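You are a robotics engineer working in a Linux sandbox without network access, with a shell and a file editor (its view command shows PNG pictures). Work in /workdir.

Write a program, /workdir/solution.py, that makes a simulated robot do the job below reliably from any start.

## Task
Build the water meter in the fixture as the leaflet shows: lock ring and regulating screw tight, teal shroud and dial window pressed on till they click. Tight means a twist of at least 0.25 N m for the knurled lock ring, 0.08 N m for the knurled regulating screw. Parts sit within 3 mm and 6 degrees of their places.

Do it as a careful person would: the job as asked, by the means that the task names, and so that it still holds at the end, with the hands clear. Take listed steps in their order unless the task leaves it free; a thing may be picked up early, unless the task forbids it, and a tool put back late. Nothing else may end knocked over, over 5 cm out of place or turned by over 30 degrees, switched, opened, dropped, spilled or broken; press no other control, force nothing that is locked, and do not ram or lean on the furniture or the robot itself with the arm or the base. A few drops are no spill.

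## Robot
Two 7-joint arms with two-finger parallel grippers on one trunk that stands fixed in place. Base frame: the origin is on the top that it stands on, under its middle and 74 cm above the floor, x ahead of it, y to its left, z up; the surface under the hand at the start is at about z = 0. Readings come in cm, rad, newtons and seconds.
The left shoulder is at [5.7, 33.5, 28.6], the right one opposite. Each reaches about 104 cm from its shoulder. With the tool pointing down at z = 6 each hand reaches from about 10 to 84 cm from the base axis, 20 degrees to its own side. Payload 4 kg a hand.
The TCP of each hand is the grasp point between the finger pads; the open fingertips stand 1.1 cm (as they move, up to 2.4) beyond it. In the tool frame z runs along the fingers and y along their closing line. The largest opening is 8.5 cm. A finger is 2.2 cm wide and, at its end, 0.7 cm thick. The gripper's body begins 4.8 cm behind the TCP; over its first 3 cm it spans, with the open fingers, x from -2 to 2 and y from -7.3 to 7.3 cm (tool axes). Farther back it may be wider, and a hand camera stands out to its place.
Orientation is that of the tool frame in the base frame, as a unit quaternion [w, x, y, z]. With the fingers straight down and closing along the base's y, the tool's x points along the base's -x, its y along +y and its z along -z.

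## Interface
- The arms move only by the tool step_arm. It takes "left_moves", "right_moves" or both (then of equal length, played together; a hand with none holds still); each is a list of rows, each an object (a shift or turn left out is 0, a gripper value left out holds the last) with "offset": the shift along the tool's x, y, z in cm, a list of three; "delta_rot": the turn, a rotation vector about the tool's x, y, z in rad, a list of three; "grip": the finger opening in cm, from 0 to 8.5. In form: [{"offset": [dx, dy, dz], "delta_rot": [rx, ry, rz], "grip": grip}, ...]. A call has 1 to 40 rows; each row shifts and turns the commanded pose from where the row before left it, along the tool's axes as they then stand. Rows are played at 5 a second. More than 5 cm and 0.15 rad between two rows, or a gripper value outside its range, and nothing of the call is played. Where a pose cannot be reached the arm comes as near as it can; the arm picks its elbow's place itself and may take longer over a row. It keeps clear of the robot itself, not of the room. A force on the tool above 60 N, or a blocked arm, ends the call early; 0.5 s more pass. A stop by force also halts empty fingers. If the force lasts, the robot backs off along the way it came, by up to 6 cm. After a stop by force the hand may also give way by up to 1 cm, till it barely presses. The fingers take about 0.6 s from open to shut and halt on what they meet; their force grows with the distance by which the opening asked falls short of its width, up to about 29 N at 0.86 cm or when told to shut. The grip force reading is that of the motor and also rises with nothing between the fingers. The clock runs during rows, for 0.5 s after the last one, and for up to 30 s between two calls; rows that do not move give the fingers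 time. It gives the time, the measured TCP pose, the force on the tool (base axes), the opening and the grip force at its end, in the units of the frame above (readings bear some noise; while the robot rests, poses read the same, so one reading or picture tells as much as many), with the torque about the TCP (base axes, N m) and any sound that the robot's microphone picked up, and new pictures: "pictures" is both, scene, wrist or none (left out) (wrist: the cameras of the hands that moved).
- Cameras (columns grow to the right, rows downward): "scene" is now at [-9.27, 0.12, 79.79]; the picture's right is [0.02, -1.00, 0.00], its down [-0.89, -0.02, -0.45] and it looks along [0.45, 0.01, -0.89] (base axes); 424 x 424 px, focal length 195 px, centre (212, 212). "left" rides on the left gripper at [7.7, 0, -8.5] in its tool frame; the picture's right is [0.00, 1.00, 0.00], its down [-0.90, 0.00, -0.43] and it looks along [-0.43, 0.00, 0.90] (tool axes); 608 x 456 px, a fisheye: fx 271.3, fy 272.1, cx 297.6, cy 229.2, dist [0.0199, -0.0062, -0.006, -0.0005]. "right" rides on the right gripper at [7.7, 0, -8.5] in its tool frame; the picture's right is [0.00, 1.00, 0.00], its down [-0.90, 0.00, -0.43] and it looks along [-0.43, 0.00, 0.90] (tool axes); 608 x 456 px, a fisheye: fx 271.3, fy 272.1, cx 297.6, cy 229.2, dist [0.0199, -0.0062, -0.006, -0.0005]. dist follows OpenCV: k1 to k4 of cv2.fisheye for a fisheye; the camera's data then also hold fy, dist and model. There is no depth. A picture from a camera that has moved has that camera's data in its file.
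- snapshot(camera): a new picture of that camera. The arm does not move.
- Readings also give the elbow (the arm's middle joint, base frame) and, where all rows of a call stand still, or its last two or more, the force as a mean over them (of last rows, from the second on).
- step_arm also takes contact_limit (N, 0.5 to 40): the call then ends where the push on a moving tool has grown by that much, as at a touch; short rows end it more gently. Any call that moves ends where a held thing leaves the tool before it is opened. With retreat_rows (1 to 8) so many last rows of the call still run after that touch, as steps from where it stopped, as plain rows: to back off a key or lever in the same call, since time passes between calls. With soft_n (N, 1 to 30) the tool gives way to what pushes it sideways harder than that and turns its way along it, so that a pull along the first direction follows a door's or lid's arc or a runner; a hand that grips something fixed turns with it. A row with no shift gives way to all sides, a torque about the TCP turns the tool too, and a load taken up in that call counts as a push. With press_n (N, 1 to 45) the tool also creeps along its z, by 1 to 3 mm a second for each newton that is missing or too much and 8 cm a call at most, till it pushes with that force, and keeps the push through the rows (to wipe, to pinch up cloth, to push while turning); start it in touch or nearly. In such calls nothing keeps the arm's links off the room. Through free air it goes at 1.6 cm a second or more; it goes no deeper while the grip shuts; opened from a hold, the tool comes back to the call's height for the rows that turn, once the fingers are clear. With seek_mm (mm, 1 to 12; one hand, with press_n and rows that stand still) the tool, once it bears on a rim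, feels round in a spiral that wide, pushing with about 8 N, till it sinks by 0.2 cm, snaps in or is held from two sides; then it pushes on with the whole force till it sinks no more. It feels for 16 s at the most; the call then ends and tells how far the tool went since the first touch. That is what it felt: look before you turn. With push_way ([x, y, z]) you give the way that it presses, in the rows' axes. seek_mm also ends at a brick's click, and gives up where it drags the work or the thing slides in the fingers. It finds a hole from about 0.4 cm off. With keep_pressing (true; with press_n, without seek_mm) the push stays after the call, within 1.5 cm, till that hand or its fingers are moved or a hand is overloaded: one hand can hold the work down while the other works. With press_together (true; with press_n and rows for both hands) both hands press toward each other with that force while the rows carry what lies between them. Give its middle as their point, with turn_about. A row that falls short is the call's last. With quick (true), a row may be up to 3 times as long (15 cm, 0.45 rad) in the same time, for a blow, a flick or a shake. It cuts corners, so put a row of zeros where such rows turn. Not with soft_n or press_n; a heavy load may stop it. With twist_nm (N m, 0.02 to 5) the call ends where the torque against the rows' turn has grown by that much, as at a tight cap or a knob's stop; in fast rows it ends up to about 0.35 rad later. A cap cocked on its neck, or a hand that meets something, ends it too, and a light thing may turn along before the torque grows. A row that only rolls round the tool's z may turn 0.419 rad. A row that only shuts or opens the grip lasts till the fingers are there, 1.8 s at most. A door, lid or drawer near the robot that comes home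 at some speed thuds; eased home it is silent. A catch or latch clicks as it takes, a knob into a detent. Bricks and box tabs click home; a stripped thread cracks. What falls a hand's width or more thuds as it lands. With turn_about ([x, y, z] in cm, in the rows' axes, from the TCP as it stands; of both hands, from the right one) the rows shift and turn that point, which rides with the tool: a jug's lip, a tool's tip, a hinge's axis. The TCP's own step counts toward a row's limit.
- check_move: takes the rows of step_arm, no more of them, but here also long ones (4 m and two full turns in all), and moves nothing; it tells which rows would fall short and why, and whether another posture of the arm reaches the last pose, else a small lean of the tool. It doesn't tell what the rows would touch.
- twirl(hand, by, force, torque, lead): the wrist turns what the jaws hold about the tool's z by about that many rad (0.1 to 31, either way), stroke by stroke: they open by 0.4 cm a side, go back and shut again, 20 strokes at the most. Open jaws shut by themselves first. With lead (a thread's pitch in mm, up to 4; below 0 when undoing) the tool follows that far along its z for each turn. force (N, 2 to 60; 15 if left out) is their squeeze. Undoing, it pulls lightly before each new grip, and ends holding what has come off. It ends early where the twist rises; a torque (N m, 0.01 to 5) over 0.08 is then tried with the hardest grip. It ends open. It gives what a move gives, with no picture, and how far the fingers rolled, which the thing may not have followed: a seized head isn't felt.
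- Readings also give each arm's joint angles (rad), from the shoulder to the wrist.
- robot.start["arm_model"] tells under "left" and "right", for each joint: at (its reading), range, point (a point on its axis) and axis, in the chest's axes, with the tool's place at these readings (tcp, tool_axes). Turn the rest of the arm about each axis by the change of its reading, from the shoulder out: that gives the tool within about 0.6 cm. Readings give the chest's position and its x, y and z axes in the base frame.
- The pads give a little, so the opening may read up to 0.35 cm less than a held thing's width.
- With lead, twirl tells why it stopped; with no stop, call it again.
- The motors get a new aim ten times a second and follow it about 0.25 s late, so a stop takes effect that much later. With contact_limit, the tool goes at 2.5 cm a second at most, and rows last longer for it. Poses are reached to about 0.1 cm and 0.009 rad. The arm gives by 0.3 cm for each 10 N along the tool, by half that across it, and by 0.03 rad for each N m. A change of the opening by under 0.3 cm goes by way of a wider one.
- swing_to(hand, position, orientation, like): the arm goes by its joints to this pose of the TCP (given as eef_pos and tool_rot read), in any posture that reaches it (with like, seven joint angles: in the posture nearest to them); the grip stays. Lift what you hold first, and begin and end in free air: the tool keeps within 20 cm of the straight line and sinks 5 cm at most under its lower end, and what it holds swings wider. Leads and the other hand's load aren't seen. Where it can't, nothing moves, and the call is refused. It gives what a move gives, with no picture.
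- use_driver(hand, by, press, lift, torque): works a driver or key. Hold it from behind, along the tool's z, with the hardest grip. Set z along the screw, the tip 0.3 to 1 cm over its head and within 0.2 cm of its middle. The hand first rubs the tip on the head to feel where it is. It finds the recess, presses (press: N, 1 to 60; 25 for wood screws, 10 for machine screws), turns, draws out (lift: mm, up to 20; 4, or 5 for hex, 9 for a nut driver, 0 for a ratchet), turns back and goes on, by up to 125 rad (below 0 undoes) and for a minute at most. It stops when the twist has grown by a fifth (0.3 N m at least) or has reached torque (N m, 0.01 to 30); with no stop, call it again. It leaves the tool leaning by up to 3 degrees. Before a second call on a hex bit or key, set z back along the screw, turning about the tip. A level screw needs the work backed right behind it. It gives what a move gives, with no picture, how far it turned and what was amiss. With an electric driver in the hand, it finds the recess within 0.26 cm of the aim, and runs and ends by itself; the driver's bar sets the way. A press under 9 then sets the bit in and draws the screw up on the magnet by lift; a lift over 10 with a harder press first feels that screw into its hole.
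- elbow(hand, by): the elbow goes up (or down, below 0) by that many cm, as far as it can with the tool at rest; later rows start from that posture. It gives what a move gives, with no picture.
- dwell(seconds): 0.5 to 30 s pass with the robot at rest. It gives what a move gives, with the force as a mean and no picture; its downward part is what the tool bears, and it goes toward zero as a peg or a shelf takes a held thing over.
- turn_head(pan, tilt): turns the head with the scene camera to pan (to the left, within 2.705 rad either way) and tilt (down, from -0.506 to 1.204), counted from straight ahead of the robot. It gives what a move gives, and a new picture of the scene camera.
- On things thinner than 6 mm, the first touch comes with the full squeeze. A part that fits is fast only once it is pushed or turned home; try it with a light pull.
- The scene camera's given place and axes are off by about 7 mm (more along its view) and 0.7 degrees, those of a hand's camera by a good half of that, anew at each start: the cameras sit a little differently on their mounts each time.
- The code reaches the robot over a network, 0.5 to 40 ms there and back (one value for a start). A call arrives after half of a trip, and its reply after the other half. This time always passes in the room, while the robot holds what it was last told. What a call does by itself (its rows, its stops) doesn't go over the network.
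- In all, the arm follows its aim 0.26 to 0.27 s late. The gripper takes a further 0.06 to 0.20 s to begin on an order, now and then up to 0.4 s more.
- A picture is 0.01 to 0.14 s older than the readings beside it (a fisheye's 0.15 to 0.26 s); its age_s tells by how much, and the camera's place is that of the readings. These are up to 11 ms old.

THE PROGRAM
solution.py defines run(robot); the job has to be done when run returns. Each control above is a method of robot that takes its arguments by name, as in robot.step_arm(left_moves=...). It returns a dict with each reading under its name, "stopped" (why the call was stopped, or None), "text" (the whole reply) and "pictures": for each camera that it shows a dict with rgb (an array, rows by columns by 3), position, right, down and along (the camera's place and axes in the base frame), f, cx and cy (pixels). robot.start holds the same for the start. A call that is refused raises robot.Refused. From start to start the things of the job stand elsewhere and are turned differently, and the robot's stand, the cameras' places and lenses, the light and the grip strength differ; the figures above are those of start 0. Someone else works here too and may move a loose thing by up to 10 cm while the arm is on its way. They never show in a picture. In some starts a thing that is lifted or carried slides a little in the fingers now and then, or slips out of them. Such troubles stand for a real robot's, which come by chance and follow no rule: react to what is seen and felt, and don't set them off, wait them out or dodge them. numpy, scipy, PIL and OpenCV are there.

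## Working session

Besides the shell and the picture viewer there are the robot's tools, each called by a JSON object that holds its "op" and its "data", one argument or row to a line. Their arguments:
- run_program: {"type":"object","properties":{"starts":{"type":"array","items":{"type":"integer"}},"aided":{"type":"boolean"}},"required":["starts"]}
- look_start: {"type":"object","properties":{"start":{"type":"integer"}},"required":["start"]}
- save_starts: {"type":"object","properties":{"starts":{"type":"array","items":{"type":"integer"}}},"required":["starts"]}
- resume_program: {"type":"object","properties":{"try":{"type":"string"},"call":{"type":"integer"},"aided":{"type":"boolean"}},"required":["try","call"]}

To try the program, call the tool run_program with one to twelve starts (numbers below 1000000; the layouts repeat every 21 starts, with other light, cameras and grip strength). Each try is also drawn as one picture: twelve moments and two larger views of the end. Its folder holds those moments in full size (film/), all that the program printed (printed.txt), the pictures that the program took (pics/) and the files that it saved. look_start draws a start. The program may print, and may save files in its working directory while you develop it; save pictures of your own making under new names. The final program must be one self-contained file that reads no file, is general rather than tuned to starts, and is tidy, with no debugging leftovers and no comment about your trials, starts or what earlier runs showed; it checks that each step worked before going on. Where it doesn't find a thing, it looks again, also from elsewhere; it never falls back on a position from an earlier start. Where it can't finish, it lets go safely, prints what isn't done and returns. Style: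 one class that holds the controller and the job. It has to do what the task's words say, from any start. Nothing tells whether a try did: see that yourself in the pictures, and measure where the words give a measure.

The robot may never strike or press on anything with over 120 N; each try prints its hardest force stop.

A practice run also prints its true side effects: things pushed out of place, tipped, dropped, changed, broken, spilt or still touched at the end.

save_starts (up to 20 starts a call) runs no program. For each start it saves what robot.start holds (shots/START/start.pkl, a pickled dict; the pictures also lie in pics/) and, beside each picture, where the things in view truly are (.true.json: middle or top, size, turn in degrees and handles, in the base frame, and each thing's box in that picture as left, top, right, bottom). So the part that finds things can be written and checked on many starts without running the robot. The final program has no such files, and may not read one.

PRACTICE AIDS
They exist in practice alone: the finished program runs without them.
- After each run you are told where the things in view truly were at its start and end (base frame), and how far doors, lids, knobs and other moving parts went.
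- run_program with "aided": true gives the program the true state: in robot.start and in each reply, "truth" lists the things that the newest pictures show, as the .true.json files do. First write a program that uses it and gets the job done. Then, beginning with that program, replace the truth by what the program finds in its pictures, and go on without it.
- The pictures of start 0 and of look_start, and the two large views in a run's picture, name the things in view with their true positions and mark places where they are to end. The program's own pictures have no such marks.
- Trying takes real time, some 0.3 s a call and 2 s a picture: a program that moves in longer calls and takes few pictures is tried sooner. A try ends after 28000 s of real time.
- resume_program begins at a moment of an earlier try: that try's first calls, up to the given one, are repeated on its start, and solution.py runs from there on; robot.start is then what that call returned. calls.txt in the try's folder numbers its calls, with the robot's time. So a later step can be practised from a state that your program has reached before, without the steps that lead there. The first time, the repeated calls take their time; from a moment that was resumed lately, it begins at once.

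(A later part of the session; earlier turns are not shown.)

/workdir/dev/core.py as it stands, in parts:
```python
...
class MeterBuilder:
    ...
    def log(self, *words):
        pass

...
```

{"op": "run_program", "data": {
  "starts": [104,105,106,107,108,109,110,111,118,119],
  "aided": true
}}

```text
start 104: the program ran to its end; ended at 1842 s after 982 calls; force stops 0; side effects: none; picture: runs/047_start104/film.png
truly, at the start (base frame, cm): brass meter body middle [21.2, 26.4, 1.8], turned -100.0 degrees; blue strainer ring middle [37.4, 14.4, 0.9], turned -96.0 degrees; black measuring chamber middle [31.9, 28.8, 0.9], turned -97.0 degrees; white impeller middle [29.9, 36.8, 1.4], turned -110.0 degrees; orange chamber cover middle [40.4, 24.0, 0.7], turned -87.0 degrees; red seal ring middle [44.4, 37.6, 0.6], turned -97.0 degrees; brass sealing plate middle [16.9, -3.7, 0.7], turned -93.0 degrees; steel shield ring middle [22.3, -13.6, 0.5], turned -86.0 degrees; dial register middle [39.3, -2.1, 1.6], turned -68.0 degrees; knurled lock ring middle [18.1, -29.5, 1.1], turned -68.0 degrees; teal shroud middle [30.3, -17.0, 1.4], turned -126.0 degrees; white dial window middle [41.3, -14.5, 0.7], turned -91.0 degrees; knurled regulating screw middle [42.0, -24.0, 1.8], turned -90.0 degrees; leaflet middle [59.2, 8.2, 13.3], turned -82.0 degrees
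truly, at the end (base frame, cm): brass meter body middle [27.5, 4.9, 2.8], turned -89.0 degrees; dial register middle [27.5, 5.0, 6.8], turned -89.0 degrees; knurled lock ring middle [27.5, 4.9, 5.0], turned 173.0 degrees; teal shroud middle [27.5, 4.9, 7.5], turned -96.0 degrees; white dial window middle [27.5, 4.9, 9.2], turned -11.0 degrees; knurled regulating screw middle [27.4, 11.0, 4.6], turned -3.0 degrees
Trying again: tossed body 14/14.
Trying again: tossed chamber 7/14.
Trying again: tossed cover 6/13.
Trying again: tossed shield 10/11.
Trying again: tossed lock 19/19.
Trying again: tossed window 5/13.
Trying again: tossed screw 19/22.
Trying again: the fingers did not get the screw.
The meter is built.
built 13 time 1841.7 real 2039 cpu 272

start 105: the program ran to its end; ended at 2060 s after 1133 calls; force stops 0; side effects: none; picture: runs/047_start105/film.png
truly, at the start (base frame, cm): brass meter body middle [22.0, 31.8, 1.8], turned -113.0 degrees; blue strainer ring middle [35.0, 18.9, 0.9], turned -53.0 degrees; black measuring chamber middle [34.9, 26.6, 0.9], turned -83.0 degrees; white impeller middle [35.3, 34.0, 1.4], turned -101.0 degrees; orange chamber cover middle [42.7, 17.8, 0.7], turned -93.0 degrees; red seal ring middle [41.9, 33.7, 1.0], turned -99.0 degrees; brass sealing plate middle [19.2, -11.2, 0.7], turned -78.0 degrees; steel shield ring middle [22.2, -22.2, 0.5], turned -79.0 degrees; dial register middle [37.7, -4.0, 1.6], turned -96.0 degrees; knurled lock ring middle [33.4, -31.2, 1.1], turned -78.0 degrees; teal shroud middle [30.9, -12.1, 1.4], turned -93.0 degrees; white dial window middle [49.2, -12.0, 0.7], turned -64.0 degrees; knurled regulating screw middle [42.0, -24.0, 1.8], turned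 -90.0 degrees; leaflet middle [57.7, 18.2, 13.3], turned -91.0 degrees
truly, at the end (base frame, cm): brass meter body middle [27.5, 5.1, 2.8], turned -89.0 degrees; dial register middle [27.5, 5.0, 6.8], turned -90.0 degrees; knurled lock ring middle [27.5, 5.1, 5.0], turned -31.0 degrees; teal shroud middle [27.5, 5.1, 7.5], turned -115.0 degrees; white dial window middle [27.5, 5.1, 9.2], turned -63.0 degrees
Trying again: tossed strainer 6/10.
Trying again: tossed chamber 6/13.
Trying again: tossed lock 8/20.
Trying again: tossed shroud 3/10.
Trying again: tossed window 15/17.
The meter is built.
built 13 time 2060.4 real 2164 cpu 322

start 106: the program ran to its end; ended at 1710 s after 898 calls; force stops 0; side effects: none; picture: runs/047_start106/film.png
truly, at the start (base frame, cm): brass meter body middle [19.3, 30.9, 1.8], turned -68.0 degrees; blue strainer ring middle [36.6, 19.6, 0.9], turned -113.0 degrees; black measuring chamber middle [30.0, 26.1, 0.9], turned -100.0 degrees; white impeller middle [35.9, 28.3, 1.4], turned -100.0 degrees; orange chamber cover middle [43.5, 24.1, 0.7], turned -66.0 degrees; red seal ring middle [42.5, 34.5, 1.0], turned -111.0 degrees; brass sealing plate middle [25.2, -11.9, 0.7], turned -68.0 degrees; steel shield ring middle [16.4, -20.5, 0.5], turned -81.0 degrees; dial register middle [37.2, -4.1, 1.6], turned -116.0 degrees; knurled lock ring middle [30.4, -32.3, 1.1], turned -57.0 degrees; teal shroud middle [25.1, -21.0, 1.4], turned -81.0 degrees; white dial window middle [43.1, -16.5, 0.7], turned -90.0 degrees; knurled regulating screw middle [42.0, -24.0, 1.8], turned -90.0 degrees; leaflet middle [58.5, -3.3, 13.3], turned -93.0 degrees
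truly, at the end (base frame, cm): brass meter body middle [27.5, 5.0, 2.8], turned -90.0 degrees; dial register middle [27.5, 5.0, 6.8], turned -88.0 degrees; knurled lock ring middle [27.5, 5.0, 5.0], turned 2.0 degrees; teal shroud middle [27.5, 5.0, 7.5], turned -61.0 degrees; white dial window middle [27.5, 5.0, 9.2], turned -63.0 degrees; knurled regulating screw middle [27.5, 11.1, 4.6], turned 86.0 degrees
Trying again: tossed chamber 13/13.
Trying again: tossed impeller 2/15.
Trying again: tossed seal 15/18.
Trying again: the seal did not come up with the hand.
Trying again: tossed lock 18/20.
Trying again: the left hand did not get where it should (stopped in row 16 (left hand): the held thing left th
Trying again: tossed window 4/16.
The meter is built.
built 13 time 1709.8 real 1799 cpu 240

start 107: the program ran to its end; ended at 1443 s after 763 calls; force stops 0; side effects: none; picture: runs/047_start107/film.png
truly, at the start (base frame, cm): brass meter body middle [19.3, 25.0, 1.8], turned -103.0 degrees; blue strainer ring middle [28.3, 14.7, 0.9], turned -87.0 degrees; black measuring chamber middle [29.7, 22.1, 0.9], turned -94.0 degrees; white impeller middle [28.8, 30.9, 1.4], turned -69.0 degrees; orange chamber cover middle [35.1, 10.7, 0.7], turned -76.0 degrees; red seal ring middle [38.8, 28.9, 0.8], turned -90.0 degrees; brass sealing plate middle [12.7, -11.6, 0.7], turned -115.0 degrees; steel shield ring middle [19.6, -21.7, 0.5], turned -82.0 degrees; dial register middle [34.1, -6.6, 1.6], turned -126.0 degrees; knurled lock ring middle [8.1, -20.9, 1.1], turned -97.0 degrees; teal shroud middle [25.2, -29.1, 1.4], turned -94.0 degrees; white dial window middle [28.4, -16.1, 0.7], turned -63.0 degrees; knurled regulating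 screw middle [37.0, -29.0, 1.8], turned -90.0 degrees; leaflet middle [52.0, 2.9, 13.3], turned -90.0 degrees
truly, at the end (base frame, cm): brass meter body middle [22.5, 0.1, 2.8], turned -90.0 degrees; dial register middle [22.5, 0.1, 6.8], turned -91.0 degrees; knurled lock ring middle [22.5, 0.1, 5.0], turned 131.0 degrees; teal shroud middle [22.5, 0.1, 7.5], turned -84.0 degrees; white dial window middle [22.5, 0.1, 9.2], turned -64.0 degrees; knurled regulating screw middle [22.4, 6.2, 4.6], turned 118.0 degrees
Trying again: tossed strainer 3/10.
Trying again: the left hand did not get where it should (stopped in row 8 (left hand): the held thing left the
Trying again: tossed chamber 9/13.
Trying again: tossed plate 10/10.
The meter is built.
built 13 time 1442.5 real 1542 cpu 190

start 108: the program ran to its end; ended at 2108 s after 1140 calls; force stops 0; side effects: none; picture: runs/047_start108/film.png
truly, at the start (base frame, cm): brass meter body middle [21.9, 27.8, 1.8], turned -58.0 degrees; blue strainer ring middle [45.4, 8.3, 0.9], turned -74.0 degrees; black measuring chamber middle [33.5, 26.8, 0.9], turned -95.0 degrees; white impeller middle [45.6, 27.7, 1.4], turned -111.0 degrees; orange chamber cover middle [43.8, 19.4, 0.7], turned -67.0 degrees; red seal ring middle [41.3, 38.0, 0.6], turned -86.0 degrees; brass sealing plate middle [15.1, -1.9, 0.7], turned -99.0 degrees; steel shield ring middle [16.0, -19.4, 0.5], turned -83.0 degrees; dial register middle [36.6, -5.1, 1.6], turned -93.0 degrees; knurled lock ring middle [25.2, -31.5, 1.1], turned -54.0 degrees; teal shroud middle [31.9, -19.7, 1.4], turned -51.0 degrees; white dial window middle [44.4, -5.8, 0.7], turned -103.0 degrees; knurled regulating screw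 middle [42.0, -24.0, 1.8], turned -90.0 degrees; leaflet middle [61.1, 1.3, 13.3], turned -93.0 degrees
truly, at the end (base frame, cm): brass meter body middle [27.5, 5.1, 2.8], turned -89.0 degrees; dial register middle [27.5, 5.0, 6.8], turned -90.0 degrees; knurled lock ring middle [27.5, 5.1, 5.0], turned -73.0 degrees; teal shroud middle [27.5, 5.1, 7.5], turned -24.0 degrees; white dial window middle [27.5, 5.1, 9.2], turned -148.0 degrees; knurled regulating screw middle [27.4, 11.2, 4.6], turned 108.0 degrees
Trying again: tossed body 2/14.
Trying again: tossed impeller 13/16.
Trying again: the fingers did not get the impeller.
Trying again: tossed cover 7/13.
Trying again: the fingers did not get the cover.
Trying again: tossed seal 4/21.
Trying again: tossed plate 3/9.
Trying again: tossed lock 17/20.
Trying again: tossed shroud 14/14.
Trying again: tossed window 2/12.
The meter is built.
built 13 time 2108.4 real 2266 cpu 378

start 109: the program ran to its end; ended at 2647 s after 1429 calls; force stops 0; side effects: none; picture: runs/047_start109/film.png
truly, at the start (base frame, cm): brass meter body middle [22.4, 29.1, 1.8], turned -53.0 degrees; blue strainer ring middle [35.4, 15.7, 0.9], turned -75.0 degrees; black measuring chamber middle [35.4, 28.6, 0.9], turned -112.0 degrees; white impeller middle [42.2, 24.5, 1.4], turned -103.0 degrees; orange chamber cover middle [42.1, 11.7, 0.7], turned -81.0 degrees; red seal ring middle [41.8, 38.6, 0.6], turned -96.0 degrees; brass sealing plate middle [23.4, -10.6, 0.7], turned -114.0 degrees; steel shield ring middle [16.0, -13.9, 0.5], turned -96.0 degrees; dial register middle [31.9, -12.0, 1.6], turned -83.0 degrees; knurled lock ring middle [29.8, -29.1, 1.1], turned -116.0 degrees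; teal shroud middle [32.6, -20.1, 1.4], turned -83.0 degrees; white dial window middle [39.8, -10.6, 0.7], turned -83.0 degrees; knurled regulating screw middle [42.0, -24.0, 1.8], turned -90.0 degrees; leaflet middle [59.1, 5.4, 13.3], turned -99.0 degrees
truly, at the end (base frame, cm): brass meter body middle [27.5, 5.1, 2.8], turned -89.0 degrees; dial register middle [27.4, 5.1, 6.8], turned -89.0 degrees; knurled lock ring middle [27.5, 5.1, 5.0], turned -90.0 degrees; teal shroud middle [19.2, -62.0, 2.1], turned -90.0 degrees; white dial window middle [39.8, -10.6, 0.7], turned -83.0 degrees; knurled regulating screw middle [42.0, -24.0, 1.8], turned -90.0 degrees
Trying again: the fingers did not get the impeller.
Trying again: tossed impeller 11/15.
Trying again: tossed seal 9/21.
Trying again: tossed lock 9/9.
Trying again: tossed shroud 12/14.
While looking for the shroud: no arm gets there.
Stopped: the shroud was not found. Not built in: shroud, window, screw.
built 10 time 2647.4 real 2709 cpu 702

start 110: the program ran to its end; ended at 1529 s after 814 calls; force stops 0; side effects: none; picture: runs/047_start110/film.png
truly, at the start (base frame, cm): brass meter body middle [10.3, 10.4, 1.8], turned -84.0 degrees; blue strainer ring middle [33.6, 7.3, 0.9], turned -65.0 degrees; black measuring chamber middle [18.6, 10.0, 0.9], turned -117.0 degrees; white impeller middle [23.0, 30.5, 1.4], turned -52.0 degrees; orange chamber cover middle [27.7, 17.8, 0.7], turned -85.0 degrees; red seal ring middle [37.8, 28.8, 0.6], turned -103.0 degrees; brass sealing plate middle [7.4, -8.2, 0.7], turned -78.0 degrees; steel shield ring middle [13.2, -24.6, 0.5], turned -59.0 degrees; dial register middle [22.6, -19.4, 1.6], turned -100.0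 degrees; knurled lock ring middle [26.7, -40.3, 1.1], turned -100.0 degrees; teal shroud middle [32.5, -25.2, 1.4], turned -91.0 degrees; white dial window middle [32.9, -14.5, 0.7], turned -118.0 degrees; knurled regulating screw middle [37.0, -34.0, 1.8], turned -90.0 degrees; leaflet middle [55.9, 0.0, 13.3], turned -87.0 degrees
truly, at the end (base frame, cm): brass meter body middle [22.5, -4.9, 2.8], turned -89.0 degrees; dial register middle [22.5, -4.9, 6.8], turned -88.0 degrees; knurled lock ring middle [22.5, -4.9, 5.0], turned -44.0 degrees; teal shroud middle [22.5, -4.9, 7.5], turned -9.0 degrees; white dial window middle [22.5, -4.9, 9.2], turned -88.0 degrees; knurled regulating screw middle [22.4, 1.2, 4.6], turned 108.0 degrees
Trying again: the fingers did not get the cover.
Trying again: tossed shield 7/8.
Trying again: tossed shroud 5/13.
Trying again: tossed screw 5/22.
The meter is built.
built 13 time 1529.3 real 1622 cpu 212

start 111: the program ran to its end; ended at 994 s after 476 calls; force stops 0; side effects: none; picture: runs/047_start111/film.png
truly, at the start (base frame, cm): brass meter body middle [9.7, 17.7, 1.8], turned -66.0 degrees; blue strainer ring middle [28.3, 19.3, 0.9], turned -81.0 degrees; black measuring chamber middle [24.1, 27.1, 0.9], turned -58.0 degrees; white impeller middle [27.9, 38.4, 1.4], turned -96.0 degrees; orange chamber cover middle [36.3, 19.4, 0.7], turned -81.0 degrees; red seal ring middle [36.4, 37.6, 0.6], turned -111.0 degrees; brass sealing plate middle [20.5, -12.8, 0.7], turned -88.0 degrees; steel shield ring middle [13.0, -11.9, 0.5], turned -105.0 degrees; dial register middle [32.4, -0.5, 1.6], turned -82.0 degrees; knurled lock ring middle [21.6, -29.7, 1.1], turned -88.0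 degrees; teal shroud middle [32.5, -9.6, 1.4], turned -82.0 degrees; white dial window middle [44.5, -13.3, 0.7], turned -79.0 degrees; knurled regulating screw middle [37.0, -24.0, 1.8], turned -90.0 degrees; leaflet middle [54.2, 15.2, 13.3], turned -82.0 degrees
truly, at the end (base frame, cm): brass meter body middle [22.5, 5.1, 2.8], turned -90.0 degrees; blue strainer ring middle [22.5, 5.1, 3.7], turned -22.0 degrees; black measuring chamber middle [24.1, 27.1, 0.9], turned -58.0 degrees; white impeller middle [27.9, 38.4, 1.4], turned -96.0 degrees; orange chamber cover middle [36.3, 19.4, 0.7], turned -81.0 degrees; red seal ring middle [36.4, 37.6, 0.6], turned -111.0 degrees; brass sealing plate middle [20.5, -12.8, 0.7], turned -88.0 degrees; steel shield ring middle [13.0, -11.9, 0.5], turned -105.0 degrees; dial register middle [32.4, -0.5, 1.6], turned -82.0 degrees; knurled lock ring middle [21.6, -29.7, 1.1], turned -88.0 degrees; teal shroud middle [32.5, -9.6, 1.4], turned -82.0 degrees; white dial window middle [44.5, -13.3, 0.7], turned -79.0 degrees; knurled regulating screw middle [37.0, -24.0, 1.8], turned -90.0 degrees
Trying again: tossed strainer 8/10.
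Stopped: the strainer could not be put in. Not built in: strainer, chamber, impeller, cover, seal, plate, shie
built 1 time 994.4 real 1207 cpu 265

start 118: the program ran to its end; ended at 1731 s after 984 calls; force stops 0; side effects: none; picture: runs/047_start118/film.png
truly, at the start (base frame, cm): brass meter body middle [27.1, -21.0, 1.8], turned -38.0 degrees; blue strainer ring middle [35.7, -8.8, 0.9], turned -21.0 degrees; black measuring chamber middle [25.0, 0.9, 0.9], turned -2.0 degrees; white impeller middle [23.4, -8.7, 1.4], turned 21.0 degrees; orange chamber cover middle [41.6, 3.6, 0.7], turned -16.0 degrees; red seal ring middle [17.3, 4.4, 0.6], turned 6.0 degrees; brass sealing plate middle [58.1, -17.3, 0.7], turned 4.0 degrees; steel shield ring middle [75.8, -9.1, 0.5], turned 1.0 degrees; dial register middle [66.4, -1.9, 1.6], turned 9.0 degrees; knurled lock ring middle [76.4, -21.2, 1.1], turned -15.0 degrees; teal shroud middle [66.3, -10.6, 1.4], turned 10.0 degrees; white dial window middle [58.6, 4.5, 0.7], turned -10.0 degrees; knurled regulating screw middle [79.0, 7.0, 1.8], turned 0.0 degrees; leaflet middle [53.5, 21.6, 13.3], turned 0.0 degrees
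truly, at the end (base frame, cm): brass meter body middle [50.1, -7.5, 2.8], turned 0.0 degrees; dial register middle [50.0, -7.5, 6.8], turned 1.0 degrees; knurled lock ring middle [50.1, -7.5, 5.0], turned 36.0 degrees; teal shroud middle [50.1, -7.5, 7.5], turned 23.0 degrees; white dial window middle [50.1, -7.5, 9.2], turned -8.0 degrees; knurled regulating screw middle [44.0, -7.5, 4.6], turned 148.0 degrees; leaflet middle [53.5, 21.6, 13.3], turned 0.0 degrees
Trying again: tossed chamber 2/15.
Trying again: tossed shield 6/12.
Trying again: tossed lock 13/16.
Trying again: tossed register 9/11.
Trying again: tossed shroud 10/11.
The meter is built.
built 13 time 1730.6 real 1872 cpu 235

start 119: the program ran to its end; ended at 2087 s after 1201 calls; force stops 0; side effects: none; picture: runs/047_start119/film.png
truly, at the start (base frame, cm): brass meter body middle [38.9, -20.4, 1.8], turned -39.0 degrees; blue strainer ring middle [35.7, -4.1, 0.9], turned 11.0 degrees; black measuring chamber middle [23.2, -9.6, 0.9], turned -24.0 degrees; white impeller middle [18.0, -0.2, 1.4], turned -11.0 degrees; orange chamber cover middle [35.4, 8.1, 0.7], turned 7.0 degrees; red seal ring middle [19.6, 7.5, 1.0], turned -28.0 degrees; brass sealing plate middle [62.2, -18.5, 0.7], turned 22.0 degrees; steel shield ring middle [75.0, -11.8, 0.5], turned -13.0 degrees; dial register middle [66.6, -9.9, 1.6], turned -29.0 degrees; knurled lock ring middle [84.5, -14.2, 1.1], turned 17.0 degrees; teal shroud middle [72.0, -1.3, 1.4], turned -8.0 degrees; white dial window middle [65.2, 6.7, 0.7], turned 1.0 degrees; knurled regulating screw middle [79.0, 7.0, 1.8], turned 0.0 degrees; leaflet middle [56.8, 21.9, 13.3], turned 1.0 degrees
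truly, at the end (base frame, cm): brass meter body middle [50.0, -7.5, 2.8], turned 0.0 degrees; dial register middle [50.0, -7.5, 6.8], turned -2.0 degrees; knurled lock ring middle [50.0, -7.5, 5.0], turned 7.0 degrees; teal shroud middle [50.0, -7.5, 7.5], turned 50.0 degrees; white dial window middle [50.0, -7.5, 9.2], turned -8.0 degrees; knurled regulating screw middle [43.9, -7.5, 4.6], turned -157.0 degrees; leaflet middle [56.8, 21.9, 13.3], turned 1.0 degrees
Trying again: tossed strainer 4/10.
Trying again: tossed chamber 12/15.
Trying again: tossed impeller 20/21.
Trying again: the left hand did not get where it should (stopped in row 21 (left hand): the arm was blocked (u
While looking for the cover: the left hand did not get where it should (stopped in row 2 (left hand): the arm 
Trying again: tossed shield 2/14.
Trying again: tossed register 8/10.
Trying again: tossed shroud 1/13.
The meter is built.
built 13 time 2086.8 real 2107 cpu 276
```

```bash
cd /workdir; cat > dev/sec.sh <<'EOF'
sed -n "/CHECKPOINT $2/,/TRUTH $2/p" /workdir/runs/$1*/log.txt | grep -v " move \| trim " | sed 's/  */ /g; s/\[ /[/g; s/ \]/]/g' | cut -c1-${3:-170}
EOF
sh dev/sec.sh 047_start111 strainer | grep -v "truth" | head -32; echo; grep -n "blocked" runs/047_start119/log.txt | cut -c1-330; n=$(grep -n "blocked" runs/047_start119/log.txt | head -1 | cut -d: -f1); sed -n "$((n-6)),$((n+12))p" runs/047_start119/log.txt | sed 's/  */ /g' | cut -c1-220; grep "TRUTH screw\|twirl screw.*torque" runs/047_start105/log.txt
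```

```text
CHECKPOINT strainer 109
[223 #113] spot strainer [np.float32(0.77), np.float32(0.77)] [28.25 19.36 0.] 0.914 0.3
[232 #120] gripped strainer 4.31 4.4 23.7 [0.01 0.06 -0.03]
[233 #122] held strainer 0.781 [0.02 0.05 0.]
TOSSED strainer 8 10
PRINT Trying again: tossed strainer 8/10.
[252 #136] upright hunch strainer 0 None
 >> 138 elbow ['right hand out of reach, approached as far as the arm can: row 1']
[260 #138] elbow right [-0.93, 0.546, -0.815, 1.1, 0.391, 1.642, -0.079] [-0.749, 0.468, -0.426, 1.112, 0.19, 1.597, 0.07]
[280 #150] fit strainer [22.8 5.95 3.84] off seat [0.3 0.84 2.34] tilt 93.896 share 0.628 look 1.335 colour 0.771 merit 76.245
[304 #155] shoved strainer [22.67 5.38 8.4] [-0.8 0. 0.] [21.86 5.29 8.21]
[329 #172] fit strainer [22.81 5.95 3.61] off seat [0.31 0.85 2.11] tilt 90.915 share 0.61 look 1.23 colour 0.721 merit 46.827
[353 #177] shoved strainer [22.53 5. 8.13] [0.69 -0.4 0.] [23.12 4.82 8.21]
[372 #193] fit strainer [22.83 5.98 3.56] off seat [0.33 0.88 2.06] tilt 90.701 share 0.614 look 1.359 colour 0.805 merit 70.994
[395 #198] shoved strainer [22.38 5.13 8.09] [0.69 -0.4 0.] [23.01 4.81 8.23]
[422 #215] fit strainer [22.82 5.97 3.78] off seat [0.32 0.87 2.28] tilt 90.545 share 0.631 look 1.354 colour 0.755 merit 67.752
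[448 #220] shoved strainer [22.53 5.14 8.35] [0.69 -0.4 0.] [23.11 4.73 8.17]
[468 #236] fit strainer [22.22 4.3 3.69] off seat [-0.28 -0.8 2.19] tilt 89.57 share 0.635 look 1.367 colour 0.82 merit 76.6
[492 #241] shoved strainer [22.48 5.21 8.24] [0.8 0. 0.] [23.14 5.22 8.23]
[515 #257] fit strainer [22.85 5.91 3.71] off seat [0.35 0.81 2.21] tilt 89.713 share 0.631 look 1.346 colour 0.794 merit 68.73
[541 #262] shoved strainer [22.52 5.06 8.3] [-0.8 0. 0.] [21.88 5.07 8.23]
[571 #279] fit strainer [22.25 4.31 3.55] off seat [-0.25 -0.8 2.05] tilt 88.442 share 0.61 look 1.318 colour 0.813 merit 62.416
[597 #284] shoved strainer [22.57 5.11 8.16] [-0.69 0.4 0.] [21.9 5.51 8.21]
[616 #300] fit strainer [22.19 4.3 3.51] off seat [-0.31 -0.8 2.01] tilt 89.582 share 0.583 look 1.325 colour 0.798 merit 62.533
[639 #305] shoved strainer [22.56 5.1 8.05] [0.4 -0.69 0.] [22.98 4.41 8.22]
[667 #322] fit strainer [22.18 4.27 3.72] off seat [-0.32 -0.83 2.22] tilt 88.867 share 0.649 look 1.375 colour 0.821 merit 79.235
[691 #327] shoved strainer [22.56 5.14 8.33] [0.69 -0.4 0.] [23.34 4.77 8.21]
[710 #343] fit strainer [22.83 5.92 3.71] off seat [0.33 0.82 2.21] tilt 89.518 share 0.631 look 1.333 colour 0.798 merit 73.943
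[734 #348] shoved strainer [22.48 5.09 8.25] [-0.8 0. 0.] [21.81 5.11 8.21]
[759 #365] fit strainer [22.14 4.35 3.58] off seat [-0.36 -0.75 2.08] tilt 88.685 share 0.612 look 1.181 colour 0.702 merit 57.1
[781 #370] shoved strainer [22.46 5.24 8.19] [0.8 0. 0.] [23.17 5.14 8.23]
[809 #387] fit strainer [22.81 5.93 3.72] off seat [0.31 0.83 2.22] tilt 89.636 share 0.668 look 1.364 colour 0.786 merit 84.011

339:[845 #499] move left [35.41  8.11  8.11] miss [ 2.79 -4.78  0.4 ] [ 0.03 -1.3  57.88] F [0.2, -0.2, -0.2] stopped in row 21 (left hand): the arm was blocked (upper arm on somet
340:PRINT Trying again: the left hand did not get where it should (stopped in row 21 (left hand): the arm was blocked (upper arm on something outside); the commanded pose is now the measured one).
344:[851 #505] move left [35.58  7.97 23.51] miss [  2.21  -5.54 -10.2 ] [ 0.03 -1.08 -3.65] F [0.8, 0.4, 0.3] stopped in row 2 (left hand): the arm was blocked; the commanded pose 
345:PRINT While looking for the cover: the left hand did not get where it should (stopped in row 2 (left hand): the arm was blocked; the commanded pose is now the measured one).
349:[853 #507] move left [53.35 20.45 36.  ] miss [-14.85 -18.52 -21.39] [ -0.33  -1.37 -26.02] F [-0.1, -0.3, 0.1] stopped in row 3 (left hand): the arm was blocked (upper arm on someth
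[828 #497] fit impeller [50.1 -7.51 1.75] off seat [ 0.01 0.02 -0.05] tilt 0.075 share 0.875 look 0.71 colour 0.873 merit 91.669
 truth True err [ 0. -0.01 -0.05] tilt 0 yaw -179.0 
[828 #497] host body [0.12 0.02 1. ] 0.675 [ 0.01 0.02 -0.05] 0.075
TRUTH impeller [0.12 0.04] [1.8, 4.6] 0 -179.0
CHECKPOINT cover 497
 >> 499 step_arm ['the left upper arm leant on something, up to 69 N']
[845 #499] move left [35.41 8.11 8.11] miss [ 2.79 -4.78 0.4 ] [ 0.03 -1.3 57.88] F [0.2, -0.2, -0.2] stopped in row 21 (left hand): the arm was blocked (upper arm on somet
PRINT Trying again: the left hand did not get where it should (stopped in row 21 (left hand): the arm was blocked (upper arm on something outside); the commanded pose is now the measured one).
[846 #500] move left [38.2 3.33 8.57] miss [ 0. 0.01 -0.06] [-0.19 0.07 -0. ] F [-0.9, 0.1, 1.0] None
[848 #502] move left [38.16 3.32 12.12] miss [-0.03 0.06 -0.01] [-0.45 -0.04 -0. ] F [0.3, -0.4, 0.6] None
 >> 505 step_arm ['the left upper arm leant on something, up to 32 N']
[851 #505] move left [35.58 7.97 23.51] miss [ 2.21 -5.54 -10.2 ] [ 0.03 -1.08 -3.65] F [0.8, 0.4, 0.3] stopped in row 2 (left hand): the arm was blocked; the commanded pose 
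PRINT While looking for the cover: the left hand did not get where it should (stopped in row 2 (left hand): the arm was blocked; the commanded pose is now the measured one).
 >> 506 check_move ['left hand would fall short: row 5, 6, 7, 8 (row 5: joint 6, 7 at its end (1 is at the shoulder); short by 2.0 cm and 0.105 rad; another posture of the arm reaches the last pose)']
[851 #506] check left hand would fall short: row 5, 6, 7, 8 (row 5: joint 6, 7 at its end (1 is at the shoulder); short by 2.0 cm and 0.105 rad; another posture of the arm reaches the last pose)
 >> 507 step_arm ['the left upper arm leant on something, up to 33 N']
[853 #507] move left [53.35 20.45 36. ] miss [-14.85 -18.52 -21.39] [ -0.33 -1.37 -26.02] F [-0.1, -0.3, 0.1] stopped in row 3 (left hand): the arm was blocked (upper arm on someth
[863 #508] swing left [-0. 0.04 0.03] [0.253, 0.426, -0.002, 1.141, -0.002, 1.569, 0.218] [22.72, 29.13, 66.97]
[867 #510] move right [50.14 -7.31 23.51] miss [ 0.08 -0.12 -0.03] [0. 0. 0.04] F [0.3, 0.8, -0.2] None
[2035 #1116] twirl screw 24 [ 0.02  0.02 -0.25] the twist at the wrist rose to the torque asked for
TRUTH screw [-0.11  6.2 ] [3.7, 5.4] 0 101.0
```

```bash
cd /workdir; ls; ls dev; wc -l dev/core.py; ls -d runs/* 2>/dev/null | tail -15
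```

```text
dev
layouts.txt
pics
runs
shots
solution.py
start0
ba.py
ba2.py
ba3.py
ba4.py
bag.py
base.py
bias.py
cal0.pkl
clean.py
core.py
core_v1.py
core_v2.py
core_v3.py
core_v4pre.py
core_v5pre.py
core_v6.py
core_v6pre.py
d1.py
dbg.py
e1.py
ed.py
fits.py
full.py
m36.py
m37.py
m38.py
mosaic.py
off.py
ov.py
r1.py
r2.py
r3.py
r4.py
r5.py
r6.py
r7.py
radii.py
rec.py
rect.py
rz.py
sc.py
sc2.py
sec.sh
show.sh
st1.py
st2.py
st3.py
t1.py
t2.py
t3.py
t4.py
t5.py
t6.py
t7.py
t8.py
t9.py
tidy1.py
tidy2.py
u1.py
u2.py
u3.py
u4.py
u5.py
u6.py
u7.py
u8.py
u9.py
v1.py
w1.py
w10.py
w11.py
w12.py
w13.py
w14.py
w15.py
w2.py
w3.py
w4.py
w5.py
w6.py
w7.py
w8.py
w9.py
x1.py
x2.py
x3.py
x4.py
1818 dev/core.py
runs/043_start98
runs/043_start99
runs/044_start98
runs/045_start102
runs/046_start100
runs/047_start104
runs/047_start105
runs/047_start106
runs/047_start107
runs/047_start108
runs/047_start109
runs/047_start110
runs/047_start111
runs/047_start118
runs/047_start119
```

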